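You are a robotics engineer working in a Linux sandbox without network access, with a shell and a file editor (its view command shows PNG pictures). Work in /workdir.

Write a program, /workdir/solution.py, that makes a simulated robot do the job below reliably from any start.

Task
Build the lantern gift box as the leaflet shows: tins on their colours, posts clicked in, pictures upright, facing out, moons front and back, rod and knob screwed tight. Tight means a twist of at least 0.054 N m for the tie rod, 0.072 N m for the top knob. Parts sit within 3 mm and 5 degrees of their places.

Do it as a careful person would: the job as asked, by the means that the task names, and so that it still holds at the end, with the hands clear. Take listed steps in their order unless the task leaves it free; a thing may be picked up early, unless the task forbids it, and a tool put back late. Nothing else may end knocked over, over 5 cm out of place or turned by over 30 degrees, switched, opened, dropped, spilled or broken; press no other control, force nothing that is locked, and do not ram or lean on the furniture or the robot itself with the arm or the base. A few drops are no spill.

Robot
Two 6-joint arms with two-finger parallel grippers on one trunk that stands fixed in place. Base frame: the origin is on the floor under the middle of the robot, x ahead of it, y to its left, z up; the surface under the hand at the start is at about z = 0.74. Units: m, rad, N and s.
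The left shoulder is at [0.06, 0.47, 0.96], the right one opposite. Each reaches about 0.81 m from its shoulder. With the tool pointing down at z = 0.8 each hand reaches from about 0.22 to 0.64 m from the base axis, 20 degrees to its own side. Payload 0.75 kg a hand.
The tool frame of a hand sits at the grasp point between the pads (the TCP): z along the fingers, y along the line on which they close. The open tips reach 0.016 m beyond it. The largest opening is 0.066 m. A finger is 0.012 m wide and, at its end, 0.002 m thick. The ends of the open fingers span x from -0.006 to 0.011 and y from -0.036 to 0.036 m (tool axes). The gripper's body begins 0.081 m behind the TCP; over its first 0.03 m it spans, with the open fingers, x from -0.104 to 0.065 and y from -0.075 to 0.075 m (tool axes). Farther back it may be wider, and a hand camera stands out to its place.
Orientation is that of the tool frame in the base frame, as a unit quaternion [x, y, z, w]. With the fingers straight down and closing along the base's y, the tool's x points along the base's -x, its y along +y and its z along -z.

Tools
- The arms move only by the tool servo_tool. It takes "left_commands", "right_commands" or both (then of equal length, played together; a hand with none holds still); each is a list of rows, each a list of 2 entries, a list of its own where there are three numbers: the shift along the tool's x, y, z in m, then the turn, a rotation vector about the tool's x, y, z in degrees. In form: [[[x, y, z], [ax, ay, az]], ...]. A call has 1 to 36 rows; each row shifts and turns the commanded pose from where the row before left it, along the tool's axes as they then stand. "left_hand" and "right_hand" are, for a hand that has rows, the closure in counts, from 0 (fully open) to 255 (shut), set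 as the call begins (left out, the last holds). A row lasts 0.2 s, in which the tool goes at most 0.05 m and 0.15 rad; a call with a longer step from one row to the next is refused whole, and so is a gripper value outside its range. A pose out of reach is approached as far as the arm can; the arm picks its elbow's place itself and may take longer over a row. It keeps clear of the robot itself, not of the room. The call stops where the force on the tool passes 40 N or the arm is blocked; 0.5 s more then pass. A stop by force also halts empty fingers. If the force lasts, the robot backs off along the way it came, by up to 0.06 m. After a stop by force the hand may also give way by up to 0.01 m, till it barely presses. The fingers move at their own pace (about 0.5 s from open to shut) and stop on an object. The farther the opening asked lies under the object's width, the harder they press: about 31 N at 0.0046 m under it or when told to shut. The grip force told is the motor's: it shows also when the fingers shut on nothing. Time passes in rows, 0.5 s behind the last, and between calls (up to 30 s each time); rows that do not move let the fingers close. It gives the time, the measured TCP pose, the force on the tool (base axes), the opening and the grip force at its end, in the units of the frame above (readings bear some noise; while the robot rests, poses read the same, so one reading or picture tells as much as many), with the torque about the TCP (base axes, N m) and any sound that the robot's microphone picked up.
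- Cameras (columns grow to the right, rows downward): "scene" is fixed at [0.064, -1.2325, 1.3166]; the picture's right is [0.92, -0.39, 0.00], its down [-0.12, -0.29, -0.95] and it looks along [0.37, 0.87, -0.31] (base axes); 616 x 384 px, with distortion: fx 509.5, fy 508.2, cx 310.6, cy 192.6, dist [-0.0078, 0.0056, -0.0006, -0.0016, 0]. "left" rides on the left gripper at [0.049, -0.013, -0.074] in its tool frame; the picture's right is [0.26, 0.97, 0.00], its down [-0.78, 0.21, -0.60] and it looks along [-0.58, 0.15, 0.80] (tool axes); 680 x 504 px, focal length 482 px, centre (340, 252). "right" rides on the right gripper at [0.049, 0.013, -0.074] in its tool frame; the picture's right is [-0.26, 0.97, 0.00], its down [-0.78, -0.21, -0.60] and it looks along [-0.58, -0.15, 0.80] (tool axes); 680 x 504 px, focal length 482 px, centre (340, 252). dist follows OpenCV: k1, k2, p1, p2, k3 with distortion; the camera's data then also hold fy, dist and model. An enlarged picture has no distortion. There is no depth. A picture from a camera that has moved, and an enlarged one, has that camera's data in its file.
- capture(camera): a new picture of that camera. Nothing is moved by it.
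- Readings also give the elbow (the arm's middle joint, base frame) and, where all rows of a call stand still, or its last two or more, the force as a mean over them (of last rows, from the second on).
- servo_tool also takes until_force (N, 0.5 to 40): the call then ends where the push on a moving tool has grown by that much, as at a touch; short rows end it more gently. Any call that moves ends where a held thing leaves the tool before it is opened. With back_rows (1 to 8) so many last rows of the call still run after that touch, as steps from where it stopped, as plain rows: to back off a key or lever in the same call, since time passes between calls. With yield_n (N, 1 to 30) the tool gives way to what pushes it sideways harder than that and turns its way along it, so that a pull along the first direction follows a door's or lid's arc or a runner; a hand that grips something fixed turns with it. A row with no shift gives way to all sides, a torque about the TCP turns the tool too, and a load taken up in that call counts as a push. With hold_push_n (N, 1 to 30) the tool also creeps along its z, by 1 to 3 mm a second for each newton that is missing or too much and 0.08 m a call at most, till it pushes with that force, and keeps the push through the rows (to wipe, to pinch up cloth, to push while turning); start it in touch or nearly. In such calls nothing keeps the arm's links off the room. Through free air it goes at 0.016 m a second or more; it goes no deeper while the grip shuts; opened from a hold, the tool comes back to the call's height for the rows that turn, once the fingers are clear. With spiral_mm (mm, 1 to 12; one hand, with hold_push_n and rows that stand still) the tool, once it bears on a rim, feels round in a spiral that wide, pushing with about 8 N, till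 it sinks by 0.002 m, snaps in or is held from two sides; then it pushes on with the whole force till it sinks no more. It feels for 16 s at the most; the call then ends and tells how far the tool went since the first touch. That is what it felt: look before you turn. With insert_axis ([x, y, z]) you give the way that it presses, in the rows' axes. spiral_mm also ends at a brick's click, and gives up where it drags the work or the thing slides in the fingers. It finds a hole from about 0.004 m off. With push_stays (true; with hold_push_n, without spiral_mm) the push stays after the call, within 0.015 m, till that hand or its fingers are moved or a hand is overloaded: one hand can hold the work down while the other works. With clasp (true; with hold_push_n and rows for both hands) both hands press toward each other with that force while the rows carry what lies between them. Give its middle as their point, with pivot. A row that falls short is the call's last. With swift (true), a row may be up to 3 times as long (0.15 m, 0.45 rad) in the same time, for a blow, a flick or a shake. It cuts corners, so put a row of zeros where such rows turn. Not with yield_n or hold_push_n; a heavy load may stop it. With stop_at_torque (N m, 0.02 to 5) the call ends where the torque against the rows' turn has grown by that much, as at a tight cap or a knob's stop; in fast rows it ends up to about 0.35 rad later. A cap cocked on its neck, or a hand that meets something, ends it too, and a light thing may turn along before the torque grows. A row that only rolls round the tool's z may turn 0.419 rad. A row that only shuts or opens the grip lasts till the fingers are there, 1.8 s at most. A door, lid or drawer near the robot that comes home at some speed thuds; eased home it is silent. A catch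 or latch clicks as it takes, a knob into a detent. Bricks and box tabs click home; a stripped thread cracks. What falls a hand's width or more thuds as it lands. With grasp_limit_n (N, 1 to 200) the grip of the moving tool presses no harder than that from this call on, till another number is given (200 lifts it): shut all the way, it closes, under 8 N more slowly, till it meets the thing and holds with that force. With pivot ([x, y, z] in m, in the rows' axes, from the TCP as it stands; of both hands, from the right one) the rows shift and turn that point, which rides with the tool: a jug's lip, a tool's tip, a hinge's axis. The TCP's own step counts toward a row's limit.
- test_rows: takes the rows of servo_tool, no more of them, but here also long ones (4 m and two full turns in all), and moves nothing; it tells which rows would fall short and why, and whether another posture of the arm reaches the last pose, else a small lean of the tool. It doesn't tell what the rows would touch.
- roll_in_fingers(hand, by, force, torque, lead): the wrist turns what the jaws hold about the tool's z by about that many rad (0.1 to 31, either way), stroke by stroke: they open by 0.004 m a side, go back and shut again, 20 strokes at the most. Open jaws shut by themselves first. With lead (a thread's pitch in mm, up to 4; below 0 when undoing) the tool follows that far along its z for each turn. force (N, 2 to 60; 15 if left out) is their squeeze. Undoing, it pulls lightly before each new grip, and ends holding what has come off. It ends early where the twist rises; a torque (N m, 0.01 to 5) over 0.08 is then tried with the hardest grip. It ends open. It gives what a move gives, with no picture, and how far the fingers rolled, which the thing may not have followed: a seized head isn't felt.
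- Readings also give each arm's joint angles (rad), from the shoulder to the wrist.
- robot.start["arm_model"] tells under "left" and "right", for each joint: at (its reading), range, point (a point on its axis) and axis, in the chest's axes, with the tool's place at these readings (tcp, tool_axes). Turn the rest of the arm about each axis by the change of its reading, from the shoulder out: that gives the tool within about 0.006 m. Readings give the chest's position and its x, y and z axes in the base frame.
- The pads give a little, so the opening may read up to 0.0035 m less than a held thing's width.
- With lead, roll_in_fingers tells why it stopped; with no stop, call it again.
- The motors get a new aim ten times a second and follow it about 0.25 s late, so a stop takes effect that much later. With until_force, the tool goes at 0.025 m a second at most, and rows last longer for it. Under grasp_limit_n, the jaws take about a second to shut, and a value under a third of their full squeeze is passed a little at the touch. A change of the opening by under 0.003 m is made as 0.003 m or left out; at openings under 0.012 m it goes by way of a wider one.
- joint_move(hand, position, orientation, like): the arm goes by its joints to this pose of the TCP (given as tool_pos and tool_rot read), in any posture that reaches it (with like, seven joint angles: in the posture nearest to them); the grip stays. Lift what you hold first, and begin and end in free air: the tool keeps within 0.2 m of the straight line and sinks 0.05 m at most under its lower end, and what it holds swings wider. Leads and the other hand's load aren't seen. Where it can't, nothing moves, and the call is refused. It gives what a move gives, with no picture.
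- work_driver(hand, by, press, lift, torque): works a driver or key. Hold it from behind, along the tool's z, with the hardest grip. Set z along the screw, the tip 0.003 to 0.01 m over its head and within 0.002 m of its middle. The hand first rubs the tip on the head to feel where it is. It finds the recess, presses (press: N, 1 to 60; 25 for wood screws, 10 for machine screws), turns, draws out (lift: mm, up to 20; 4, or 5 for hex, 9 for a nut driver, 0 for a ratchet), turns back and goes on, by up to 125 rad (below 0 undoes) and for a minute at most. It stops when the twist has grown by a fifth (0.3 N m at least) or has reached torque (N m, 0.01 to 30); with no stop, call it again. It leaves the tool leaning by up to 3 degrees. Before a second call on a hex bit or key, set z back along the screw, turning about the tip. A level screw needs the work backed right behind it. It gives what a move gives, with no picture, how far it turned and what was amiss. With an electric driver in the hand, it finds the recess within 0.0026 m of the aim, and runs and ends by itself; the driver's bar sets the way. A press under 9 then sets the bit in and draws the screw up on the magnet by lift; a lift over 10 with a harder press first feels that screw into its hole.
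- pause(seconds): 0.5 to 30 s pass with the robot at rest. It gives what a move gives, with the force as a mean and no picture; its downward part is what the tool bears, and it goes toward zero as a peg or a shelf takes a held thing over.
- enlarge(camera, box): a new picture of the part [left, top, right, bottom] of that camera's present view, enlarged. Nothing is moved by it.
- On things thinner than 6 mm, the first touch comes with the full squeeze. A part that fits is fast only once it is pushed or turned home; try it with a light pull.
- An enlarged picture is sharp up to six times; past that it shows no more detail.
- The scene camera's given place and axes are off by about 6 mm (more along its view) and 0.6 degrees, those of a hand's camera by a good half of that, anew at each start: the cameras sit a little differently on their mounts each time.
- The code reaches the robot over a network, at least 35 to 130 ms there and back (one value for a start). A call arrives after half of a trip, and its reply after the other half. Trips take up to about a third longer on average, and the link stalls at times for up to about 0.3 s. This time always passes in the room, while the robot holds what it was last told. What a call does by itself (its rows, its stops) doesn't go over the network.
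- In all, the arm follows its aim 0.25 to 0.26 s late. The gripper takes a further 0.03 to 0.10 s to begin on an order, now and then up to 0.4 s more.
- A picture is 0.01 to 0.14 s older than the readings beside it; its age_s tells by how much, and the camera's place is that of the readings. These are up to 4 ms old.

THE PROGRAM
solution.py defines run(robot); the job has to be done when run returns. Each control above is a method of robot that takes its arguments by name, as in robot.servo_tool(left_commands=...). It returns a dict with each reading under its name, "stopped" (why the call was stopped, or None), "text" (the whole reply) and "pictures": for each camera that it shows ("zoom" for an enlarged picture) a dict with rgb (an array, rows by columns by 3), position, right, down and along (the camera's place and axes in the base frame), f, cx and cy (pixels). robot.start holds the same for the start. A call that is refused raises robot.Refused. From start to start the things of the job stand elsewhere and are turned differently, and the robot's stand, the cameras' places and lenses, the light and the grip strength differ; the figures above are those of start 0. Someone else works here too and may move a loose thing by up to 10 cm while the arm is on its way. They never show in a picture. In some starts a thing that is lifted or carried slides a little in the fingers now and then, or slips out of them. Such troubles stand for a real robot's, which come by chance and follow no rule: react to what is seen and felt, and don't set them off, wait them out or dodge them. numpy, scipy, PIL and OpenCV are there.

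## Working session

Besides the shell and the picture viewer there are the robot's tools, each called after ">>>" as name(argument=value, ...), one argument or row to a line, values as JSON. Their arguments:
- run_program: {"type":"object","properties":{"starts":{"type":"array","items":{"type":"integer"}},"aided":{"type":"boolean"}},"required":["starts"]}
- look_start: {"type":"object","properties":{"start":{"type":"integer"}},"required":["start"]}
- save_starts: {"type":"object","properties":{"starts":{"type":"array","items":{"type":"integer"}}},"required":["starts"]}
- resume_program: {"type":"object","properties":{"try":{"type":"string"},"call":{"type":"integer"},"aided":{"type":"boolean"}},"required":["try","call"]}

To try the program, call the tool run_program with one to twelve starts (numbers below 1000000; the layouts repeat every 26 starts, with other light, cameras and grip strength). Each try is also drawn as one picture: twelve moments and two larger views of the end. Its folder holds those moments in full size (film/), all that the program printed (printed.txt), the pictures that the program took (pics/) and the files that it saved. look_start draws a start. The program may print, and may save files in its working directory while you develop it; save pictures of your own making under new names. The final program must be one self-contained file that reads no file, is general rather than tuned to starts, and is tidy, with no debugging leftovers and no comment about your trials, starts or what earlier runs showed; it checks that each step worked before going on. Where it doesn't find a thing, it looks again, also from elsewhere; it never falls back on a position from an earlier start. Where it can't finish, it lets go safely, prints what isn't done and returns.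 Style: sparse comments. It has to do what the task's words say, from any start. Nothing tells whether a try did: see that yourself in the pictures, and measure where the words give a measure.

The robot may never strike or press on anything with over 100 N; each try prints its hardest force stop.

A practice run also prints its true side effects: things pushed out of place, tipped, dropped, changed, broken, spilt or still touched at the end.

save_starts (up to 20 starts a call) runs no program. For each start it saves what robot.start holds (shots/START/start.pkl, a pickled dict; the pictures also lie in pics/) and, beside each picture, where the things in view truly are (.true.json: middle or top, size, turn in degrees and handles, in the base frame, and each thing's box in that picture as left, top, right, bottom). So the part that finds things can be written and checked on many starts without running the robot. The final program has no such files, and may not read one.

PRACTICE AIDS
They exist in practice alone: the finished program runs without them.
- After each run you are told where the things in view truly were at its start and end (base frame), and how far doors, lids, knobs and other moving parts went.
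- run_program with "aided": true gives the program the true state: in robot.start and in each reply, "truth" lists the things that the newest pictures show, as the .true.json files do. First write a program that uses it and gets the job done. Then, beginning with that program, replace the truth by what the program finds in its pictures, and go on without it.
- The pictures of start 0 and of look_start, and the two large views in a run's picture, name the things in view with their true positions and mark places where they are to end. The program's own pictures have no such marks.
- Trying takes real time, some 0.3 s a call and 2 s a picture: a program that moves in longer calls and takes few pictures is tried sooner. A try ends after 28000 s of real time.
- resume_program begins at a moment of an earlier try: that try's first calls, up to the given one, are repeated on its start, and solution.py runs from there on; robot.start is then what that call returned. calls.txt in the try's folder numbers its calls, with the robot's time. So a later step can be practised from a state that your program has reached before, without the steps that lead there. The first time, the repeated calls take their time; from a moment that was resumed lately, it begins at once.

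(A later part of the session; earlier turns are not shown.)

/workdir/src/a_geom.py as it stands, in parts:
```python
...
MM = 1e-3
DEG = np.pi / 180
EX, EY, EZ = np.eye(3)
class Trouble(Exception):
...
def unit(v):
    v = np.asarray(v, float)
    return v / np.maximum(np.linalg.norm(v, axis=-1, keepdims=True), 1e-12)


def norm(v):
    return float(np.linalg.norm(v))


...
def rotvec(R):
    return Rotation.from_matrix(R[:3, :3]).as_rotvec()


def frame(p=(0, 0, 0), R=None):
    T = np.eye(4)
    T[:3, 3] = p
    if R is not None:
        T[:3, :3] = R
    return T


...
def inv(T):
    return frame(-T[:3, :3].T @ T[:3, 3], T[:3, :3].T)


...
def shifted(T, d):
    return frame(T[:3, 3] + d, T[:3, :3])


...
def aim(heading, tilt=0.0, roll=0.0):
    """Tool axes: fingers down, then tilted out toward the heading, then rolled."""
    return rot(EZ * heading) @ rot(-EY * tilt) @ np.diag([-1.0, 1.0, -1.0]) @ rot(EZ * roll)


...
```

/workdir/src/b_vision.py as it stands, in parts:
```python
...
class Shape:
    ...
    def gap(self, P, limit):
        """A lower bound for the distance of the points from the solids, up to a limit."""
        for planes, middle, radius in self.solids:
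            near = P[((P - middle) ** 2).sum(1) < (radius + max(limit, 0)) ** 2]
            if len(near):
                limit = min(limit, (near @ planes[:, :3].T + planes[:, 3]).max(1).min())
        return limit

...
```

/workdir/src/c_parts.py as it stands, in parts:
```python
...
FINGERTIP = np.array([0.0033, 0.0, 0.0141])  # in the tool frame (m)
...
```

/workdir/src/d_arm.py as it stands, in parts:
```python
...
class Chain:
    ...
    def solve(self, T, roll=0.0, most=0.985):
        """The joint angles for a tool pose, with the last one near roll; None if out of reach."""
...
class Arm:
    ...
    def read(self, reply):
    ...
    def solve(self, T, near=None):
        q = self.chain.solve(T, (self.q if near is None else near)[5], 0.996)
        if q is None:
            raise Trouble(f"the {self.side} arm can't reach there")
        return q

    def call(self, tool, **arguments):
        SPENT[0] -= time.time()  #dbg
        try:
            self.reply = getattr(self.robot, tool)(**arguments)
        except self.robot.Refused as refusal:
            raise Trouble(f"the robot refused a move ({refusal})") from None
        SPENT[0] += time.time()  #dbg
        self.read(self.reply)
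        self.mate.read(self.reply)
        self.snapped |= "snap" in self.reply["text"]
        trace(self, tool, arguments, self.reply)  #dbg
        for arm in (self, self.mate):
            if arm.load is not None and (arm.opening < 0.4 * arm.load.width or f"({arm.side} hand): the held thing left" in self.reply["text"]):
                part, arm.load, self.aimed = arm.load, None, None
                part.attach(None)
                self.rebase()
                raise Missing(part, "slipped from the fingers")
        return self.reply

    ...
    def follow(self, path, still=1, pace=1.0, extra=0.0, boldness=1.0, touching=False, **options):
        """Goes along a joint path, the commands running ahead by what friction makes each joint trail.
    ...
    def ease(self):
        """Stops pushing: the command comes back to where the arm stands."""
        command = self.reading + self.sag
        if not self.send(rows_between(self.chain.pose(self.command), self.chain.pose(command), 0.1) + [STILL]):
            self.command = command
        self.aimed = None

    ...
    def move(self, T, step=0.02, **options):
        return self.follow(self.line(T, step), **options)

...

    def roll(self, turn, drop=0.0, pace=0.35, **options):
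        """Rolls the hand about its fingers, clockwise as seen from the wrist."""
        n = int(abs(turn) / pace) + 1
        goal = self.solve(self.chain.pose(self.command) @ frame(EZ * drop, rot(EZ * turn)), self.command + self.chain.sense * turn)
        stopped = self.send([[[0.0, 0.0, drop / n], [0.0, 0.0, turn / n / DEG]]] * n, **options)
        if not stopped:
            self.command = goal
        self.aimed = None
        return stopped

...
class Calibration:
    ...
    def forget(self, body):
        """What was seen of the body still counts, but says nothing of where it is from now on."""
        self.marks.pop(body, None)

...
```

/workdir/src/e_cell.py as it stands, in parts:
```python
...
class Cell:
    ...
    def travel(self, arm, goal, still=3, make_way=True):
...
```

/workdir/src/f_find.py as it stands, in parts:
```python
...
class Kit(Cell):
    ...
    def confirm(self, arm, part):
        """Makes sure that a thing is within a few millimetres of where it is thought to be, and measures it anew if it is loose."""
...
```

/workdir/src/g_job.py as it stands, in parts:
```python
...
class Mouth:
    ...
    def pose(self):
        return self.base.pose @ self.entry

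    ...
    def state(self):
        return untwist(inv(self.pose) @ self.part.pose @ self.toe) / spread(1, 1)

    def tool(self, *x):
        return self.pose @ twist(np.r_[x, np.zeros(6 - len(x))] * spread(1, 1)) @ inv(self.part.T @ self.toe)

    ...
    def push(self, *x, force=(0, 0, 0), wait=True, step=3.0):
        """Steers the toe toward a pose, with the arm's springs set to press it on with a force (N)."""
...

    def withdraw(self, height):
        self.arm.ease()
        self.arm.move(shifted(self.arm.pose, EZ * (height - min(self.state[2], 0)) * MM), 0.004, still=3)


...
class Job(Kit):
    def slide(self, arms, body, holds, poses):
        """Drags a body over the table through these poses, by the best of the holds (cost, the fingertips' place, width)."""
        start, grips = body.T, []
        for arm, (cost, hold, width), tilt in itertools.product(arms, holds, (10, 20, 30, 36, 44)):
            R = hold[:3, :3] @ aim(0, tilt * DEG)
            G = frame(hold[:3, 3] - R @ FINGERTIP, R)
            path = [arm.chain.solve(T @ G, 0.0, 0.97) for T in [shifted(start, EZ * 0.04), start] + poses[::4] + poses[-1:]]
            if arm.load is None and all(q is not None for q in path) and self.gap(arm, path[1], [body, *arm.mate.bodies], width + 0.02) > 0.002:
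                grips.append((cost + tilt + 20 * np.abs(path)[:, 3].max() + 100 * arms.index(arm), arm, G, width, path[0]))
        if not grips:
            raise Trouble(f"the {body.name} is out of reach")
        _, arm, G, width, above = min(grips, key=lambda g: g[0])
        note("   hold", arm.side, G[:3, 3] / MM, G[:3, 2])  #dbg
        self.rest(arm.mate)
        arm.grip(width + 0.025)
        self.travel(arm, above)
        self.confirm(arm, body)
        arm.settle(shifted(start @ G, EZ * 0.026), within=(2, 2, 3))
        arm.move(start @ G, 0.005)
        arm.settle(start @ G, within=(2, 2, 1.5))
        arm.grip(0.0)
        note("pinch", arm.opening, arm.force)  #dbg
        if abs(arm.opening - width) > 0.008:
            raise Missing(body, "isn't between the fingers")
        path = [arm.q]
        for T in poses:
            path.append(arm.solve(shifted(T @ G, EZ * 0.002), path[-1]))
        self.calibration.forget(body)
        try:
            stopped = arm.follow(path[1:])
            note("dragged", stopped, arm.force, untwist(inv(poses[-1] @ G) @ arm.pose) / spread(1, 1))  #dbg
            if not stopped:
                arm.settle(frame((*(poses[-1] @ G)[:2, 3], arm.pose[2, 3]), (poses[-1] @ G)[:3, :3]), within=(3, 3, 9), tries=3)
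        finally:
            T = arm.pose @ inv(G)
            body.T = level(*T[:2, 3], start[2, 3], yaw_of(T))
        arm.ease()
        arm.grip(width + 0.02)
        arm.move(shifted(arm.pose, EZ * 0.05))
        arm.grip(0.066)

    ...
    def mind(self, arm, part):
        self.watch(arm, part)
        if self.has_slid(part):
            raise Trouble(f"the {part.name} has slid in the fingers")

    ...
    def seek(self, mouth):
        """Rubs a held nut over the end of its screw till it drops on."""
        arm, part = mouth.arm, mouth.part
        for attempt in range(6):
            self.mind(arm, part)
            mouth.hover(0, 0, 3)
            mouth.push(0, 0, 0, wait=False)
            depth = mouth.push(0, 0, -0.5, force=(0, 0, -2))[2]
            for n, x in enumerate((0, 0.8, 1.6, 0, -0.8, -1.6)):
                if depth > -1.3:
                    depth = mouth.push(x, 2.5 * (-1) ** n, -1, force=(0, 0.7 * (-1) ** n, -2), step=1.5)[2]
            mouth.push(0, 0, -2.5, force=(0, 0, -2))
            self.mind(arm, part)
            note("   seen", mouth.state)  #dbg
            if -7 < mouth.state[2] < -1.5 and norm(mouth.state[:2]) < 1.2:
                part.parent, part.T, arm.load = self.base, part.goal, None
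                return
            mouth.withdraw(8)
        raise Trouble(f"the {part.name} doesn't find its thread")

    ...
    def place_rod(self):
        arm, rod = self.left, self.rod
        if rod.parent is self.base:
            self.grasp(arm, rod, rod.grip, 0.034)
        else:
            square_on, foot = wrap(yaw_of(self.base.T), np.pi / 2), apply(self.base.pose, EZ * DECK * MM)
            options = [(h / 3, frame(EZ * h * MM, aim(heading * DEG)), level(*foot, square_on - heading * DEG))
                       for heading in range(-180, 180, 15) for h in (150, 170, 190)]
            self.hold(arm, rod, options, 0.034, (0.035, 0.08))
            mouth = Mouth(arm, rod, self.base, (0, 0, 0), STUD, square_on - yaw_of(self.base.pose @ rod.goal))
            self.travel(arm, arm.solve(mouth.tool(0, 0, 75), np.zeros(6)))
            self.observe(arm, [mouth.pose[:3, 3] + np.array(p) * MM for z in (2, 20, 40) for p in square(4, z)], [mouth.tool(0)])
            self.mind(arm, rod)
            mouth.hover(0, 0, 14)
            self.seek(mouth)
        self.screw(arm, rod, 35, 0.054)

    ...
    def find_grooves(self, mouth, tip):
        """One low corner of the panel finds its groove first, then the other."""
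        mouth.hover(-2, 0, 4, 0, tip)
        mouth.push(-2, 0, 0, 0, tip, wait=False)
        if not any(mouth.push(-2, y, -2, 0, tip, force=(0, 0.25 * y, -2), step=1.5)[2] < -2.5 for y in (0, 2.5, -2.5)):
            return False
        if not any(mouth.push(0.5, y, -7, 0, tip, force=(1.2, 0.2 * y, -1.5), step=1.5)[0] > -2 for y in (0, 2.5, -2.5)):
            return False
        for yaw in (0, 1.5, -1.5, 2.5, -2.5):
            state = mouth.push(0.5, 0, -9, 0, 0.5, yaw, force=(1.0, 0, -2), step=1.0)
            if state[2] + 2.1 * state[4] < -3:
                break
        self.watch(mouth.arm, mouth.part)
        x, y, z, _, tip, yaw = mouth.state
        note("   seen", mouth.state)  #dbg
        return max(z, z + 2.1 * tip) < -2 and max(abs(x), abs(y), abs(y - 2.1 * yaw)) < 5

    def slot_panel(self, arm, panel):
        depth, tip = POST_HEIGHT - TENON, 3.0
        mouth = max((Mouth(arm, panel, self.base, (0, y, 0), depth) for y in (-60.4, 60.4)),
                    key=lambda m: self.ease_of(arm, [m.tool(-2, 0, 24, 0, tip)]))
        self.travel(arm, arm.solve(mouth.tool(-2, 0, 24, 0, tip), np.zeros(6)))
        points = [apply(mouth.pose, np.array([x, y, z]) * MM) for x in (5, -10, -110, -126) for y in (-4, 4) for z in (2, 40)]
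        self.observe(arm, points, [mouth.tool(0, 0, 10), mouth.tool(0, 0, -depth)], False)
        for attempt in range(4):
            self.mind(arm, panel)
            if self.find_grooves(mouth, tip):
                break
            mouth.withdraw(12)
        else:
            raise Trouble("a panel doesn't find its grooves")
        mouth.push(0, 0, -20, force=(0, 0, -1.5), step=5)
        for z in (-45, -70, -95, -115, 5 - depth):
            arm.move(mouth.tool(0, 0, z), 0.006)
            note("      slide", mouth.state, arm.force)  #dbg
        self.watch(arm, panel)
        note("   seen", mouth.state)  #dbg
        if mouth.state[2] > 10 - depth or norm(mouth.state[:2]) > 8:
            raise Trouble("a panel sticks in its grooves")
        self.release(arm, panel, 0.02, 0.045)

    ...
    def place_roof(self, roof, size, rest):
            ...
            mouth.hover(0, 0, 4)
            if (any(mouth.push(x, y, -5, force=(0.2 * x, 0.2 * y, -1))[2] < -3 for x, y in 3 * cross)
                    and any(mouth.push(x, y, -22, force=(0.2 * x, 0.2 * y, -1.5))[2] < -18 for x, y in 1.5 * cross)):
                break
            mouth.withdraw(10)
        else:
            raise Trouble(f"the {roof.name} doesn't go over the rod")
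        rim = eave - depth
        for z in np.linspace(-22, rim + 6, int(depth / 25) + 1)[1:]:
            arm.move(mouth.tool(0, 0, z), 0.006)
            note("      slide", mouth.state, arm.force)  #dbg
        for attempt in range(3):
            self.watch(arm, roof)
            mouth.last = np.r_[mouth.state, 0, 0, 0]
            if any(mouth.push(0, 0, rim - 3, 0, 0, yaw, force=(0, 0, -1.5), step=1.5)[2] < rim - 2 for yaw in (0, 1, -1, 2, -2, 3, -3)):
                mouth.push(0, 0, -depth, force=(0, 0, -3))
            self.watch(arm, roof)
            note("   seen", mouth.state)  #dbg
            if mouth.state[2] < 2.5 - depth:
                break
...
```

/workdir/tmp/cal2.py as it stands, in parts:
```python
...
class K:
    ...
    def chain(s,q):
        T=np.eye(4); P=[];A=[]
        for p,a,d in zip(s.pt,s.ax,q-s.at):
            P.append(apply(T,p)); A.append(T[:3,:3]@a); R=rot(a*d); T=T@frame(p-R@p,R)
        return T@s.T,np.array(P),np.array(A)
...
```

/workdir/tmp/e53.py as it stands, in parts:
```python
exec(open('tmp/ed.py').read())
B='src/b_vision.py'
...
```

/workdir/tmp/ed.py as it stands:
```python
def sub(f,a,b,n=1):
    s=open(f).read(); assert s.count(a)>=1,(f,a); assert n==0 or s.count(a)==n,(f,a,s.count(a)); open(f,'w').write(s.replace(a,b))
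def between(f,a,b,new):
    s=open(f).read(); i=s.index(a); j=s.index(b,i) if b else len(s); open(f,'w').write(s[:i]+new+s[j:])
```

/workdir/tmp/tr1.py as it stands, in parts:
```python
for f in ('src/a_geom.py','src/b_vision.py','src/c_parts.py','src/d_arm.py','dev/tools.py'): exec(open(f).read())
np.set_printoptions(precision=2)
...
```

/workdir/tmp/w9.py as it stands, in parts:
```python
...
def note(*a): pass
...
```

```bash
cd /workdir && for r in runs/049_start*; do echo == $r; grep -E "hold |pinch|dragged|bench|rack at" -A0 $r/log.txt | grep -v '^--' | cut -c1-150; done; grep -n "def trace" -A25 dev/aided.py | head -60
```

```text
== runs/049_start29
[35]    hold right [-28.2    0.    35.46] [ 0.17  0.   -0.98]
[41] pinch 0.016 [-1.62 -0.68  3.19]
[42] dragged None [-1.  -9.9  2.1] [ 7.22 -7.11 -3.11  0.65  0.41  0.87]
[58]    bench [266.01   8.94 742.82] 91.13445027203231
[58]    hold right [28.2  -0.   35.46] [-0.17  0.   -0.98]
[66] pinch 0.016 [3.02 7.   5.69]
[67] dragged None [ 0.  13.1  6.6] [  5.18 -14.88  -1.44  -0.02   0.15  -1.22]
[83]    bench [298.07  -7.99 742.79] 87.76561462570895
[83]    hold right [28.2  -0.   35.46] [-0.17  0.   -0.98]
[95] pinch 0.016 [0.88 3.6  4.27]
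[96] dragged None [ -0.9 -14.    2.3] [-6.87 14.91 -0.56 -0.34 -0.26  1.65]
[112]    bench [267.03   6.   742.6 ] 92.00432807897447
== runs/049_start40
[35]    hold right [-28.2    0.    35.46] [ 0.17  0.   -0.98]
[44] pinch 0.0163 [ 8.03  5.81 -0.96]
[45] dragged None [-3.2 -9.5  0.7] [ 7.6  -3.56 -2.45  0.52  0.52  0.29]
[61]    bench [273.13   5.43 741.61] 90.16616327585609
[61]    hold right [28.2  -0.   35.46] [-0.17  0.   -0.98]
[74] pinch 0.0163 [1.1  2.98 3.78]
[75] dragged None [ 0.2  0.2 -6.9] [-0.66 -1.21  1.31  0.28 -0.12 -0.21]
[88]    bench [280.55   1.66 741.67] 90.01554951936194
[439]    hold left [-74.2   68.    34.46] [ 0.17  0.   -0.98]
[448] pinch 0.0248 [ 2.07 -0.55 -0.94]
[449] dragged None [ 8.6 -6.4 -0.7] [ 0.86 -2.45 -0.02  0.   -0.33  1.61]
[456]    rack at [496.65 155.88 739.94] 13.038233003826512 for [500.93 162.01] 14.999999999999998
[844]    hold left [-74.2   68.    34.46] [ 0.17  0.   -0.98]
[852] pinch 0.0248 [-0.36 -0.22  5.7 ]
[853] dragged None [-10.6   5.    3.2] [ 5.52 -2.3   0.53 -0.15  0.75 -0.04]
[860]    rack at [548.62 149.42 740.13] -4.902346718289512 for [550.93 152.01] -4.263803619773882
== runs/049_start50
[35]    hold right [ -0.   -30.72  35.38] [ 0.    0.34 -0.94]
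[41] pinch 0.0162 [-2.55 -1.8   3.46]
[42] dragged None [ 6.2  3.3 -4.1] [ 6.97 -4.83 -3.65  0.41  0.12  0.22]
[58]    bench [276.84   2.92 742.2 ] 0.711699757724052
[541]    hold left [-74.2   68.    34.46] [ 0.17  0.   -0.98]
[551] pinch 0.0249 [-7.15  1.86  6.79]
[552] dragged None [ 7.2 -3.  -5.9] [-1.42 -2.43  0.3   0.04 -0.3   1.7 ]
[559]    rack at [516.65 249.32 740.12] 13.481782709681426 for [519.67 253.72] 14.999999999999998
== runs/049_start51
[35]    hold right [ 0.   33.19 34.86] [-0.   -0.5  -0.87]
[41] pinch 0.0168 [-8.17 -6.47  3.86]
[42] dragged out of reach [ -1.4 -10.1   1.3] [ -26.06 -101.37   13.41    0.5    -0.86   -0.03]
[55]    bench [306.   -97.37 742.57] 90.30739156897792
[55]    hold right [28.2  -0.   35.46] [-0.17  0.   -0.98]
[66] pinch 0.0162 [ 4.21  6.19 -0.84]
[67] dragged None [ -4.3 -15.6   0.6] [-5.29  8.3   2.4   0.05 -0.93  1.41]
[82]    bench [279.38   4.47 742.65] 91.03559916254171
[531]    hold left [-74.2   68.    34.46] [ 0.17  0.   -0.98]
[542] pinch 0.0248 [-5.92  3.78  2.06]
[543] dragged None [ 7.4 -5.5 -7.2] [-2.1  -3.11 -1.15  0.06 -0.72  1.39]
[552]    rack at [496.45 159.61 740.46] 12.169091020635918 for [501.13 164.15] 14.999999999999998
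[870]    hold left [-74.2   68.    34.46] [ 0.17  0.   -0.98]
[877] pinch 0.0248 [ 0.88 -0.49  6.91]
[878] dragged None [-11.1   1.8   5.4] [10.49 -6.21 -1.19  0.12  1.24 -0.03]
[885]    rack at [525.7  158.36 740.62] -0.003162298078780316 for [526.13 159.15] 0.6588589701408004
== runs/049_start56
[35]    hold right [ -0.   -30.72  35.38] [ 0.    0.34 -0.94]
[41] pinch 0.0162 [-4.85 -4.36  2.64]
[42] dragged None [ 6.5  2.9 -3.1] [  9.34 -10.9   -2.77   0.52   0.8    0.81]
[56]    bench [276.9   -0.13 742.44] -0.22104702661972142
[728]    hold left [-74.2   68.    34.46] [ 0.17  0.   -0.98]
[738] pinch 0.0248 [ 4.34 -2.08 -1.01]
[739] dragged None [-3.8  4.6  3. ] [-0.06  2.33  0.25 -0.31  0.01  0.89]
[745]    rack at [506.24 258.13 740.11] 9.855974375578558 for [510.89 263.78] 14.999999999999998
== runs/049_start57
[35]    hold right [-33.19   0.    34.86] [ 0.5   0.   -0.87]
[43]    hold right [-33.19   0.    34.86] [ 0.5   0.   -0.87]
[49] pinch 0.0168 [-0.88 -0.89  4.48]
[53]    hold right [-33.19   0.    34.86] [ 0.5   0.   -0.87]
[61] pinch 0.0171 [ 4.91  6.23 -0.39]
[65]    hold right [-33.19   0.    34.86] [ 0.5   0.   -0.87]
[72] pinch 0.0175 [0.93 0.39 4.31]
[76]    hold right [-33.19   0.    34.86] [ 0.5   0.   -0.87]
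[84] pinch 0.0175 [-8.78 -9.8   3.66]
[88]    hold right [-33.19   0.    34.86] [ 0.5   0.   -0.87]
[97] pinch 0.0168 [ 7.9   9.46 -1.3 ]
[101]    hold right [-33.19   0.    34.86] [ 0.5   0.   -0.87]
[108] pinch 0.0171 [-1.87 -2.02  4.58]
[112]    hold right [-33.19   0.    34.86] [ 0.5   0.   -0.87]
[120] pinch 0.0175 [-4.69 -5.69  3.93]
== runs/049_start59
[35]    hold right [-28.2    0.    35.46] [ 0.17  0.   -0.98]
[49] pinch 0.0162 [-7.3  -3.31  1.7 ]
[50] dragged None [ -2.1 -11.4  -0.3] [10.49 -4.49  0.23  0.4   1.05  0.04]
[64]    bench [277.87   3.85 742.5 ] 90.22113601884396
[510]    hold left [-74.2   68.    34.46] [ 0.17  0.   -0.98]
[519] pinch 0.0248 [-5.05  3.65  7.01]
[520] dragged None [ 7.9 -5.  -5.6] [-2.2  -1.7  -0.35  0.23 -0.63  0.86]
[527]    rack at [499.06 160.04 740.53] 13.677938613859732 for [500.5 163.8] 14.999999999999998
[835]    hold left [-74.2   68.    34.46] [ 0.17  0.   -0.98]
[844] pinch 0.0248 [0.44 0.67 5.62]
[845] dragged None [-10.1   3.8   5.3] [ 5.95 -0.4  -0.23 -0.21  0.98 -0.55]
[852]    rack at [521.03 161.11 740.42] 3.784586984871406 for [520.5 158.8] 3.5111332903036185
== runs/049_start60
[35]    hold right [-33.19   0.    34.86] [ 0.5   0.   -0.87]
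[41] pinch 0.0168 [-4.08 -2.36  4.59]
[42] dragged None [ 7.3  5.8 -3.9] [  4.76 -11.31  -4.45   1.07   0.15   0.11]
[58]    bench [267.4    4.18 741.97] 91.78485731925272
[58]    hold right [28.2  -0.   35.46] [-0.17  0.   -0.98]
[70] pinch 0.016 [-2.67 -6.07  3.11]
[71] dragged None [ -8.4 -14.9   1.8] [ 2.2  -7.88  2.11  0.15 -0.78 -0.56]
[87]    bench [278.98   2.47 742.16] 89.76157549579706
[624]    hold left [-74.2   68.    34.46] [ 0.17  0.   -0.98]
[633] pinch 0.0248 [ 1.27 -0.97  3.68]
[634] dragged None [ 6.2 -2.5 -8.6] [ 3.92 -3.31  0.11 -0.1   0.23  1.65]
[642]    rack at [511.85 243.93 739.65] 6.79520087263948 for [519.87 255.01] 14.999999999999998
[685]    hold left [-74.2   68.    34.46] [ 0.17  0.   -0.98]
[693] pinch 0.0248 [ 0.95 -1.23  7.39]
[694] dragged None [-3.7  3.9  1.7] [ 3.12  0.13 -0.84 -0.18  0.08  1.35]
[701]    rack at [505.27 238.92 739.88] 11.503406820457323 for [511.85 243.93] 14.999999999999998
[1220]    hold left [-74.2   68.    34.46] [ 0.17  0.   -0.98]
[1227] pinch 0.0248 [ 1.27 -1.36  4.58]
[1228] dragged None [-9.   0.6  4. ] [ 7.41 -1.95 -0.43  0.06  0.65 -0.24]
[1235]    rack at [525.57 255.07 740.12] -2.2105423447372186 for [524.87 250.01] -2.5786839360390243
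== runs/049_start62
[35]    hold right [-33.19   0.    34.86] [ 0.5   0.   -0.87]
[47] pinch 0.0163 [ 2.58  2.81 -0.39]
[48] dragged None [ 7.7  7.4 -1.8] [ 5.41 -7.01 -4.4   1.17  0.15  0.01]
[62]    bench [274.24  -1.34 740.63] 90.05869646527029
== runs/049_start63
[35]    hold right [ 0.   30.72 35.38] [-0.   -0.34 -0.94]
[45] pinch 0.0161 [ 6.08  4.71 -0.31]
[46] dragged out of reach [ -1.7 -12.    2.6] [-22.   -76.56   6.91   1.28  -0.26   1.18]
[59]    bench [293.74 -68.33 742.72] 89.72540236137266
[59]    hold right [28.2  -0.   35.46] [-0.17  0.   -0.98]
[69] pinch 0.0162 [ 3.93  8.35 -0.78]
[70] dragged None [ -4.2 -17.    0.6] [-5.24  7.05  0.08 -0.07 -0.64  0.4 ]
[86]    bench [268.49   9.23 742.62] 90.86473950877294
[86]    hold right [28.2  -0.   35.46] [-0.17  0.   -0.98]
[103] pinch 0.0161 [-0.43 -3.84 -0.64]
[104] dragged None [ 1.6 17.8  0.3] [  5.75 -11.77  -0.57   0.22   0.13  -0.9 ]
[118]    bench [288.96  -1.47 742.78] 89.14423561622979
[523]    hold left [-74.2   68.    34.46] [ 0.17  0.   -0.98]
[531] pinch 0.0248 [ 5.45 -2.59 -0.62]
[532] dragged None [ 7.5 -4.5  0.6] [-0.07 -2.17 -0.97  0.1  -0.38  1.46]
[541]    rack at [495.68 156.12 740.4 ] 12.833249918597502 for [499.53 161.49] 14.999999999999998
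[911]    hold left [-74.2   68.    34.46] [ 0.17  0.   -0.98]
[918] pinch 0.0248 [-6.56  4.59  6.25]
[919] dragged None [-8.   4.4 -0.7] [ 4.73 -1.01 -0.52  0.01  0.58 -0.54]
[926]    rack at [528.7  156.69 740.53] -0.4023864037552134 for [529.53 156.49] -0.5641320660318359
== runs/049_start67
[35]    hold right [-30.72   0.    35.38] [ 0.34  0.   -0.94]
[43] pinch 0.0162 [-2.42 -0.81 -0.26]
[44] dragged None [-2.8 -9.7  2.8] [  5.67 -10.24  -5.19   1.01   0.19   0.97]
[60]    bench [274.59   2.05 741.94] 90.20321446838318
[544]    hold left [-74.2   68.    34.46] [ 0.17  0.   -0.98]
[551] pinch 0.0248 [ 0.5  -1.45  4.76]
[552] dragged None [ 7.9 -5.2 -3.7] [-2.05 -3.27 -2.05  0.19 -0.86  1.49]
[559]    rack at [510.02 207.88 740.59] 12.271009979396917 for [513.07 215.28] 14.999999999999998
[914]    hold left [-74.2   68.    34.46] [ 0.17  0.   -0.98]
[922] pinch 0.0248 [-0.6   0.64  7.07]
[923] dragged None [-8.   3.6 -1.4] [ 6.55  0.81 -0.05 -0.05  1.09 -0.48]
[930]    rack at [543.27 200.98 740.6 ] 0.31628243048497895 for [543.07 200.28] -0.03815457003214784
== runs/049_start68
[35]    hold right [-28.2    0.    35.46] [ 0.17  0.   -0.98]
[50] pinch 0.016 [-0.45 -0.22 -1.18]
[51] dragged None [-3.5 -9.9 -1.3] [-1.65 -4.92 -0.38  0.16 -0.62 -0.01]
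[65]    bench [281.54   3.52 742.36] -0.5780466131814631
[494]    hold left [-74.2   68.    34.46] [ 0.17  0.   -0.98]
[502] pinch 0.025 [-5.04  3.77  2.85]
[503] dragged None [ 4.3 -3.1 -7.8] [ 1.94 -3.64 -0.66 -0.05 -0.03  1.23]
[512]    rack at [508.53 207.07 740.28] 11.387405844525851 for [510.81 211.22] 14.999999999999998
[827]    hold left [-74.2   68.    34.46] [ 0.17  0.   -0.98]
[834] pinch 0.025 [-0.08  0.34  5.84]
[835] dragged None [-7.1  1.1  1.7] [ 4.45 -0.3  -0.25  0.18  0.42 -0.83]
[842]    rack at [522.78 215.33 740.44] 1.4453248434491195 for [520.81 211.22] 0.4177330626044788
```

```bash
cd /workdir && cat > /tmp/e2.py <<'EOF'
exec(open('tmp/ed.py').read())
G='src/g_job.py'
between(G,'''        start, grips = body.T, []
''','''        note("   hold", arm.side''','''        start, grips = body.T, []
        for arm, (cost, hold, width), tilt in itertools.product(arms, holds, (10, 20, 30, 36, 44)):
            R = hold[:3, :3] @ aim(0, tilt * DEG)
            G = frame(hold[:3, 3] - R @ FINGERTIP, R)
            path = arm.sweep([shifted(start, EZ * 0.04) @ G] + [shifted(T @ G, EZ * 0.002) for T in [start] + poses])
            share = (len(path) - 2) / len(poses)
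            if arm.load is None and share > 0.3 and self.gap(arm, path[1], [body, *arm.mate.bodies], width + 0.02) > 0.002:
                cost += tilt + 20 * np.abs(path)[:, 3].max() + 100 * arms.index(arm) + (share < 1) * (150 - 100 * share)
                grips.append((cost, arm, G, width, path))
        if not grips:
            raise Trouble(f"the {body.name} is out of reach")
        _, arm, G, width, path = min(grips, key=lambda g: g[0])
''')
sub(G,'''        self.travel(arm, above)
        self.confirm(arm, body)''','''        self.travel(arm, path[0])
        self.confirm(arm, body)''')
between(G,'''        path = [arm.q]
        for T in poses:''','''        finally:
            T = arm.pose @ inv(G)''','''        self.calibration.forget(body)
        try:
            arm.drag(path[2:])
''')
sub('src/d_arm.py','''    def call(self, tool, **arguments):''','''    def sweep(self, poses):
        """Joint angles for as many of these poses as the arm reaches in one go."""
        path = []
        for T in poses:
            q = self.chain.solve(T, path[-1][5] if path else 0.0, 0.97)
            if q is None:
                break
            path.append(q)
        return path

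    def call(self, tool, **arguments):''')
sub('src/d_arm.py','''    def roll(self, turn,''','''    def drag(self, path):
        """Pulls something along a joint path, and then a little harder each time till it has caught up."""
        end, lead, stopped = self.chain.pose(path[-1]), np.zeros(3), self.follow(path, still=2, touching=True)
        for _ in range(8):
            lag = (end - self.pose)[:3, 3] * [1, 1, 0]
            note("dragged", stopped, self.force, (end - self.pose)[:3, 3] / MM, rotvec(end @ inv(self.pose)) / DEG)  #dbg
            if stopped or norm(lag) < 0.0035:
                return
            lead += unit(lag) * min(norm(lag), 0.005)
            stopped = self.follow([self.solve(shifted(end, lead))], still=2, touching=True)

    def roll(self, turn,''')
# guarded glides
sub(G,'''    def withdraw(self, height):''','''    def glide(self, depths):
        """Lets the part down in stages, as long as it runs freely."""
        for z in depths:
            sag = self.arm.sag
            stopped = self.arm.move(self.tool(0, 0, z), 0.006)
            note("      slide", self.state, self.arm.force)  #dbg
            if stopped or self.state[2] > z + 6:
                self.arm.sag = self.arm.sag if stopped else sag
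                self.arm.ease()
                return

    def withdraw(self, height):''')
sub(G,'''        mouth.push(0, 0, -20, force=(0, 0, -1.5), step=5)
        for z in (-45, -70, -95, -115, 5 - depth):
            arm.move(mouth.tool(0, 0, z), 0.006)
            note("      slide", mouth.state, arm.force)  #dbg
''','''        mouth.glide((-35, -55, -75, -95, -112, 5 - depth))
''')
sub(G,'''        return max(z, z + 2.1 * tip) < -2 and max(abs(x), abs(y), abs(y - 2.1 * yaw)) < 5
''','''        return (max(z, z + 2.1 * tip) < -2 and max(abs(x), abs(y), abs(y - 2.1 * yaw)) < 5
                and mouth.push(0, 0, -18, force=(0, 0, -1.5), step=5)[2] < -13)
''')
sub(G,'''        for z in np.linspace(-22, rim + 6, int(depth / 25) + 1)[1:]:
            arm.move(mouth.tool(0, 0, z), 0.006)
            note("      slide", mouth.state, arm.force)  #dbg
''','''        mouth.glide(np.linspace(-22, rim + 6, int(depth / 20) + 1)[1:])
''')
sub(G,'for h in (150, 170, 190)]','for h in (162, 175, 190)]')
sub(G,'''            mouth.push(0, 0, -2.5, force=(0, 0, -2))
            self.mind(arm, part)
            note("   seen", mouth.state)  #dbg
            if -7 < mouth.state[2] < -1.5''','''            mouth.push(0, 0, -2.5, force=(0, 0, -5 if depth < -1.3 else -2))
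            self.mind(arm, part)
            note("   seen", mouth.state)  #dbg
            if -6 < mouth.state[2] < -1.5''')
EOF
python /tmp/e2.py; cat tmp/ed.py; grep -n "seen" runs/049_start*/log.txt | grep -v watch | awk -F'seen' '{print $1,$2}' | tail -0; for r in runs/049_start*; do awk '/STEP 19/,/turned/' $r/log.txt | grep -E "seen" | tail -1 | cut -c1-100; done
```

```text
def sub(f,a,b,n=1):
    s=open(f).read(); assert s.count(a)>=1,(f,a); assert n==0 or s.count(a)==n,(f,a,s.count(a)); open(f,'w').write(s.replace(a,b))
def between(f,a,b,new):
    s=open(f).read(); i=s.index(a); j=s.index(b,i) if b else len(s); open(f,'w').write(s[:i]+new+s[j:])
[731]    seen [-0.87  0.79 -3.39  0.53  0.82 -0.06]
[779]    seen [ 0.15  0.45 -4.04  0.11  1.54  0.15]
[756]    seen [-0.14  1.14 -3.57 -0.66  0.82  0.17]
[961]    seen [-0.8  -0.44 -3.97 -0.44  0.9  -0.24]
[732]    seen [-0.54  0.54 -3.66  0.07  1.35  0.11]
[1105]    seen [-1.16  0.01 -1.86 -0.1  -0.04 -0.24]
[797]    seen [-0.32  0.72 -3.76  0.07  1.49 -0.15]
[812]    seen [-0.03  0.77 -3.75 -0.09  1.79  0.03]
[722]    seen [ 0.34  0.91 -4.05  0.18  1.9   0.16]
```

```bash
cd /workdir && awk '/STEP 19/,/turned/' runs/049_start60/log.txt | grep -E "push|seen|RETRY|settle|watch" | sed -E 's/watch knob.*\] ([0-9]) \[[^]]*\]/watch/' | cut -c1-150 | head -70
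```

```text
[852]       settle 1 [-0.01 -0.18 -0.67] [-0.22 -0.02 -0.18]
[853]       settle 0 [0.34 0.25 0.39] [ 0.01  0.05 -0.05]
[857]       settle 0 [ 0.24 -0.37  1.47] [ 0.02  0.19 -0.14]
[868]       settle 1 [0.77 0.07 1.  ] [ 0.17 -0.3  -0.09]
[869]       settle 0 [-0.15  0.49  1.12] [ 0.21  0.17 -0.03]
[876]    watch [ 1.01 -0.19 -3.48  0.08 -1.22 -0.  ] [ 0.46 -1.54  0.05  0.08 -0.03 -0.04]
[882]       settle 3 [-12.39   7.61   5.66] [1.34 0.31 1.29]
[883]       push [ 0.   0.  -0.5  0.   0.   0. ] [ 0.  0. -2.] -> [-4.09  2.03  1.64  0.41  0.07  0.66] [0.7 2.5 3.2]
[884]       push [ 0.   2.5 -1.   0.   0.   0. ] [ 0.   0.7 -2. ] -> [-5.33  4.84  4.63  0.78  0.1   0.66] [ -4.4 -12.3  -5.2]
[885]       push [ 0.8 -2.5 -1.   0.   0.   0. ] [ 0.  -0.7 -2. ] -> [-2.72 -1.74  1.81  0.37 -0.34  0.19] [ 6.2 13.9  2.7]
[886]       push [ 1.6  2.5 -1.   0.   0.   0. ] [ 0.   0.7 -2. ] -> [-3.39  6.56  3.52  1.12 -0.04  0.32] [2.2 4.2 1.8]
[887]       push [ 0.  -2.5 -1.   0.   0.   0. ] [ 0.  -0.7 -2. ] -> [-3.   -1.33  1.9   0.31 -0.27  0.04] [ 5.4 13.5  3.6]
[888]       push [-0.8  2.5 -1.   0.   0.   0. ] [ 0.   0.7 -2. ] -> [-6.59  6.13  3.85  1.08 -0.09  0.37] [ 0.  -1.7  0.5]
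[889]       push [-1.6 -2.5 -1.   0.   0.   0. ] [ 0.  -0.7 -2. ] -> [-4.73 -2.76  2.66  0.3  -0.4   0.2 ] [ 5.5 13.   2.3]
[890]       push [ 0.   0.  -2.5  0.   0.   0. ] [ 0.  0. -2.] -> [-4.44 -0.34  3.54  0.52 -0.09  0.22] [ -4.5 -10.5  -4.4]
[892]    watch [ 0.03  0.04  0.14  0.02 -0.7  -0.  ] [-1.01  0.47  0.15  0.06 -0.03 -0.45]
[892]    seen [-4.27  0.63  3.52  0.53  0.63  0.67]
[896]    watch [ 0.19  0.05 -0.18  0.02 -0.19 -0.  ] [-0.13  0.1   0.01  0.07 -0.03 -0.  ]
[900]       settle 3 [ 0.61  0.42 -1.1 ] [ 0.09  0.04 -0.17]
[901]       push [ 0.   0.  -0.5  0.   0.   0. ] [ 0.  0. -2.] -> [ 0.46  0.28 -1.    0.04  0.05  0.17] [-0.9 -0.3  3.4]
[902]       push [ 0.   2.5 -1.   0.   0.   0. ] [ 0.   0.7 -2. ] -> [-0.21  3.23 -0.85  0.05  0.31  0.14] [ -5.  -10.9  -4.9]
[903]       push [ 0.8 -2.5 -1.   0.   0.   0. ] [ 0.  -0.7 -2. ] -> [-1.06 -0.3  -2.8  -0.1   0.23  0.39] [ 6.3 16.9  2.5]
[904]       push [ 0.   0.  -2.5  0.   0.   0. ] [ 0.  0. -2.] -> [-0.7   1.26 -2.61  0.12  0.14  0.02] [-0.4 -3.2 -0.2]
[906]    watch [ 0.   -0.01  0.03  0.   -0.18  0.  ] [ 0.18  0.24 -0.07  0.13 -0.03 -0.05]
[906]    seen [-0.78  1.09 -2.5   0.12  0.26  0.08]
[910]    watch [-0.16 -0.01  0.04  0.    0.49 -0.  ] [ 0.12 -0.3  -0.29  0.07 -0.03  0.02]
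[914]       settle 3 [ 1.28  1.05 -2.52] [-0.05 -0.08  0.1 ]
[915]       push [ 0.   0.  -0.5  0.   0.   0. ] [ 0.  0. -2.] -> [ 1.18  1.17 -0.51  0.33 -0.14  0.11] [-0.3 -0.8  3.9]
[916]       push [ 0.   2.5 -1.   0.   0.   0. ] [ 0.   0.7 -2. ] -> [ 1.25  1.62 -0.31  0.03 -0.14 -0.05] [ -3.2 -12.1  -1.6]
[917]       push [ 0.8 -2.5 -1.   0.   0.   0. ] [ 0.  -0.7 -2. ] -> [ 1.13 -1.33 -0.57  0.25 -0.34  0.2 ] [ 4.7 13.9  5.1]
[918]       push [ 1.6  2.5 -1.   0.   0.   0. ] [ 0.   0.7 -2. ] -> [ 2.01  3.33 -0.51  0.14  0.06  0.17] [ -4.  -12.1  -2.9]
[919]       push [ 0.  -2.5 -1.   0.   0.   0. ] [ 0.  -0.7 -2. ] -> [ 1.69 -2.71 -0.36  0.03 -0.25 -0.21] [4.  8.3 2.1]
[920]       push [-0.8  2.5 -1.   0.   0.   0. ] [ 0.   0.7 -2. ] -> [ 1.51  2.09 -0.52  0.07 -0.02 -0.09] [ -4.  -12.4  -1.9]
[921]       push [-1.6 -2.5 -1.   0.   0.   0. ] [ 0.  -0.7 -2. ] -> [ 0.86 -3.33 -0.48 -0.2  -0.33 -0.1 ] [3.1 9.1 2.5]
[922]       push [ 0.   0.  -2.5  0.   0.   0. ] [ 0.  0. -2.] -> [ 1.04 -1.22 -0.45  0.15 -0.19 -0.07] [ -5.2 -10.9  -1.7]
[924]    watch [-0.17  0.    0.18  0.05  0.21 -0.  ] [ 0.21  0.16  0.09  0.1  -0.03  0.01]
[924]    seen [ 0.98 -1.4  -0.36  0.2  -0.43 -0.07]
[928]    watch [ 0.08 -0.01 -0.16  0.01  0.02 -0.  ] [-0.54 -0.3  -0.12  0.07  0.04  0.02]
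[930]       settle 1 [ 0.54 -0.1  -0.48] [-0.16  0.1  -0.32]
[931]       push [ 0.   0.  -0.5  0.   0.   0. ] [ 0.  0. -2.] -> [ 0.92  1.67 -0.52  0.26 -0.14 -0.11] [ 0.7 -1.3  6.3]
[932]       push [ 0.   2.5 -1.   0.   0.   0. ] [ 0.   0.7 -2. ] -> [ 1.2   3.86 -0.29  0.11 -0.21 -0.05] [ 0.6 -0.8  8.4]
[933]       push [ 0.8 -2.5 -1.   0.   0.   0. ] [ 0.  -0.7 -2. ] -> [ 0.55 -1.05 -0.35  0.23 -0.24  0.15] [ 4.1 13.4  4.9]
[934]       push [ 1.6  2.5 -1.   0.   0.   0. ] [ 0.   0.7 -2. ] -> [ 1.43  2.65 -0.48  0.39 -0.12 -0.07] [ -4.2 -12.2  -1.5]
[935]       push [ 0.  -2.5 -1.   0.   0.   0. ] [ 0.  -0.7 -2. ] -> [ 0.54 -1.75 -0.38  0.4  -0.33 -0.37] [ 3.7 10.8  4.2]
[936]       push [-0.8  2.5 -1.   0.   0.   0. ] [ 0.   0.7 -2. ] -> [ 0.62  1.97 -0.5   0.1  -0.07 -0.41] [-0.8 -4.   3.6]
[937]       push [-1.6 -2.5 -1.   0.   0.   0. ] [ 0.  -0.7 -2. ] -> [-1.1  -0.47 -1.07  0.69 -0.35 -0.17] [-0.2  4.6 -0.9]
[938]       push [ 0.   0.  -2.5  0.   0.   0. ] [ 0.  0. -2.] -> [-0.22 -0.25 -0.61  0.08 -0.08  0.  ] [ -5.2 -11.2  -0.8]
[940]    watch [ 0.04  0.01  0.14 -0.   -0.46  0.  ] [ 0.6   0.29 -0.05  0.13 -0.03 -0.03]
[940]    seen [-0.38 -0.56 -0.42  0.    0.33  0.03]
[944]    watch [ 0.1  -0.02 -0.17 -0.02  0.13  0.  ] [-0.11 -0.29  0.08  0.07 -0.   -0.01]
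[948]       settle 3 [-0.05 -0.74 -1.58] [-0.43  0.35 -0.2 ]
[949]       push [ 0.   0.  -0.5  0.   0.   0. ] [ 0.  0. -2.] -> [ 1.46  0.59 -0.17  0.22 -0.19 -0.16] [-0.1  0.8  2.1]
[950]       push [ 0.   2.5 -1.   0.   0.   0. ] [ 0.   0.7 -2. ] -> [-0.73  4.54 -0.34  0.4   0.09  0.12] [ -3.9 -10.8  -5.3]
[951]       push [ 0.8 -2.5 -1.   0.   0.   0. ] [ 0.  -0.7 -2. ] -> [-0.36 -0.84 -0.79  0.52  0.01  0.19] [ 4.6 13.9  3.5]
[952]       push [ 1.6  2.5 -1.   0.   0.   0. ] [ 0.   0.7 -2. ] -> [ 0.33  4.67 -0.63  0.26  0.03  0.19] [ -4.2 -12.   -4.4]
[953]       push [ 0.  -2.5 -1.   0.   0.   0. ] [ 0.  -0.7 -2. ] -> [-0.16 -0.54 -0.78  0.49 -0.22 -0.06] [ 4.4 14.   3. ]
[954]       push [-0.8  2.5 -1.   0.   0.   0. ] [ 0.   0.7 -2. ] -> [-1.41  2.87 -0.35  0.39  0.08 -0.15] [ -3.8 -10.8  -4.4]
[955]       push [-1.6 -2.5 -1.   0.   0.   0. ] [ 0.  -0.7 -2. ] -> [-0.46 -2.02 -0.18  0.01 -0.31 -0.13] [ 4.6 13.3  3.2]
[956]       push [ 0.   0.  -2.5  0.   0.   0. ] [ 0.  0. -2.] -> [ 0.59 -0.65 -0.32  0.24 -0.09 -0.05] [ -4.7 -10.1  -3.6]
[958]    watch [-0.01  0.01  0.09 -0.02 -0.3   0.  ] [-0.03 -0.14  0.22  0.06 -0.02  0.05]
[958]    seen [ 0.33 -0.57 -0.45  0.21  0.23 -0.11]
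[962]    watch [ 0.02  0.02 -0.19  0.05  0.37 -0.  ] [ 0.29  0.2   0.01  0.04 -0.03  0.03]
[964]       settle 1 [0.58 0.34 0.38] [ 0.12 -0.09  0.08]
[965]       push [ 0.   0.  -0.5  0.   0.   0. ] [ 0.  0. -2.] -> [-1.13  1.24 -2.89 -0.25 -0.11  0.07] [-0.6 -4.3 -0.8]
[966]       push [ 0.   0.  -2.5  0.   0.   0. ] [ 0.  0. -2.] -> [-1.42  1.07 -3.44 -0.31 -0.02  0.1 ] [2.4 2.9 0.1]
[968]    watch [ 0.03 -0.04  0.07 -0.   -0.38  0.  ] [-0.18  0.35 -0.19  0.11 -0.01 -0.09]
[968]    seen [-1.52  1.21 -3.18 -0.29  0.3   0.18]
[970] RETRY the knob doesn't find its thread ['place_knob:2149', 'seek:1936']
[977]    watch [-0.09  0.04  0.11 -0.02  0.33  0.  ] [-0.28  0.09  0.09  0.07  0.06  0.02]
[978]       settle 0 [ 0.58  0.67 -0.03] [-0.02  0.06 -0.23]
```

```bash
cd /workdir && for s in 40 50 51 56 59 63 67 68; do echo == $s;  awk '/STEP 19/,/turned/' runs/049_start$s/log.txt | grep -E "push|seen|RETRY" | sed -E 's/push \[[^]]*\] \[[^]]*\]/push/' | cut -c1-70 | head -24; done
```

```text
== 40
[711]       push -> [ 1.32  0.68 -0.45  0.12 -0.13 -0.18] [-1.8 -6.   
[712]       push -> [ 1.44  2.33 -0.28 -0.11  0.07 -0.15] [ -5.  -13.7
[713]       push -> [ 1.19 -0.84 -0.25  0.04 -0.12  0.17] [ 3.6 10.6  
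[714]       push -> [ 1.96  3.42 -0.25 -0.04  0.17 -0.09] [ -6.1 -13.7
[715]       push -> [ 0.9  -1.36 -0.46  0.05  0.11  0.12] [ 5.4 15.   
[716]       push -> [ 0.78  1.86 -0.3  -0.1   0.31 -0.18] [ -5.8 -14.4
[717]       push -> [-0.43 -0.71 -0.88  0.38  0.08  0.08] [ 7.1 17.3  
[718]       push -> [-0.32 -0.3  -1.29  0.34  0.1   0.08] [ -6.4 -11.3
[720]    seen [-0.29 -0.13 -0.79  0.46  0.75  0.07]
[727]       push -> [-0.57 -0.24 -0.33  0.34 -0.11  0.07] [ 4.6  9.3 1
[728]       push -> [-1.05  0.94 -3.9  -0.23  0.28 -0.13] [ -4.8 -13. 
[729]       push -> [-0.32  0.16 -3.56  0.45 -0.16 -0.13] [ 6.9 16.6  
[731]    seen [-0.87  0.79 -3.39  0.53  0.82 -0.06]
== 50
[775]       push -> [ 0.32  2.    0.87  0.21 -0.06 -0.02] [1.1 1.8 3.1
[776]       push -> [ 0.42  1.9  -1.64 -0.34  0.08 -0.34] [-3.8 -9.8 -
[777]       push -> [ 1.03  0.68 -3.92 -0.31  0.07  0.06] [ 4.8 14.   
[779]    seen [ 0.15  0.45 -4.04  0.11  1.54  0.15]
== 51
[753]       push -> [-0.39  0.74 -4.22 -0.81  0.44  0.13] [ -4.7 -12.5
[754]       push -> [-0.41  0.92 -4.08 -0.7   0.38  0.16] [ 5.6 11.2  
[756]    seen [-0.14  1.14 -3.57 -0.66  0.82  0.17]
== 56
[904]       push -> [-0.21 -0.04  0.64  0.21  0.15  0.01] [0.5 2.  2.6
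[905]       push -> [-0.51  0.43 -2.69 -0.45  0.56  0.02] [ -7.3 -17.2
[906]       push -> [-0.65 -0.93 -4.28 -0.24  0.36  0.01] [ 4.6 14.   
[908]    seen [-1.28 -0.96 -4.28 -0.24  1.24 -0.05]
[917]       push -> [ 1.07  1.09 -0.28  0.3  -0.14  0.08] [3.8 6.6 9.3
[918]       push -> [ 1.06  1.64 -0.01  0.11  0.02 -0.09] [ -4.  -11.6
[919]       push -> [ 1.12 -1.43 -0.14  0.39 -0.1   0.28] [ 5.4 12.9  
[920]       push -> [ 1.95  2.77 -0.14  0.1   0.04  0.03] [ -5.6 -13.8
[921]       push -> [ 0.33 -1.79 -0.32  0.31 -0.08 -0.17] [ 4.6 14.1  
[922]       push -> [ 0.81  1.99 -0.12  0.32  0.15 -0.34] [ -4.6 -12. 
[923]       push -> [ 1.23 -2.66 -0.12  0.02 -0.27 -0.21] [ 6.4 14.1  
[924]       push -> [ 1.19 -1.62 -0.11  0.12 -0.18 -0.22] [ -5.8 -11.8
[926]    seen [ 1.22 -1.97 -0.48  0.08  0.78 -0.27]
[933]       push -> [-0.62 -0.33 -2.46 -0.53  0.06  0.13] [ 0.3 -0.3  
[934]       push -> [-0.8  -0.28 -3.63 -0.66  0.13  0.05] [4.  8.5 3.8
[936]    seen [-1.38 -0.43 -3.89 -0.59  1.16  0.05]
[943]       push -> [-1.66 -1.51 -2.25 -0.51  0.17 -0.03] [2.6 3.1 3.1
[944]       push -> [-1.42 -1.03 -4.01 -0.4   0.12 -0.02] [5.8 9.9 0.4
[946]    seen [-1.41 -0.96 -3.99 -0.29  1.01 -0.03]
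[953]       push -> [ 1.97 -0.59 -0.28  0.06 -0.11 -0.35] [-2.7 -8.  -
[954]       push -> [ 2.15  0.7  -0.04 -0.13 -0.01 -0.58] [ -5.5 -11.8
[955]       push -> [ 1.78 -2.51 -0.04  0.19 -0.13 -0.31] [ 5.9 12.9  
[956]       push -> [ 2.6   1.16 -0.18 -0.02  0.18 -0.49] [ -4.2 -13.4
[957]       push -> [ 1.18 -2.72 -0.23  0.05  0.04 -0.39] [ 5.4 12.8  
== 59
[729]       push -> [ 0.14  0.28 -4.05 -0.07  0.    0.14] [5.9 9.4 7.7
[730]       push -> [ 0.09  0.2  -3.93 -0.01 -0.03  0.14] [ 6.7 12.6  
[732]    seen [-0.54  0.54 -3.66  0.07  1.35  0.11]
== 63
[794]       push -> [ 0.51  0.71 -4.08  0.02  0.04 -0.25] [ 6.1 12.6  
[795]       push -> [ 0.16  0.49 -3.98 -0.04 -0.32 -0.12] [ 7.2 16.3  
[797]    seen [-0.32  0.72 -3.76  0.07  1.49 -0.15]
== 67
[784] RETRY the knob isn't where it was ['place_knob:2138']
[809]       push -> [ 1.02  0.71 -3.73 -0.22 -0.31 -0.01] [2.1 2.4 1.3
[810]       push -> [ 1.08  0.76 -3.66 -0.2  -0.31 -0.01] [ 2.   3.2 -
[812]    seen [-0.03  0.77 -3.75 -0.09  1.79  0.03]
== 68
[715]       push -> [-0.42  1.9  -0.16  0.32 -0.16  0.23] [1.  5.  7.2
[716]       push -> [-1.14  4.42 -0.13  0.51  0.18  0.31] [ -5.5 -12. 
[717]       push -> [-0.73  0.38 -0.18  0.52 -0.11  0.69] [ 4.6 14.1  
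[718]       push -> [ 0.73  2.66 -0.61 -0.12  0.03  0.49] [-1.4 -6.1  
[719]       push -> [ 0.76  0.07 -3.56  0.32 -0.05  0.35] [ 2.4  8.5 -
[720]       push -> [ 1.01  0.99 -3.82  0.08 -0.04  0.16] [-4.5 -9.9 -
[722]    seen [ 0.34  0.91 -4.05  0.18  1.9   0.16]
```

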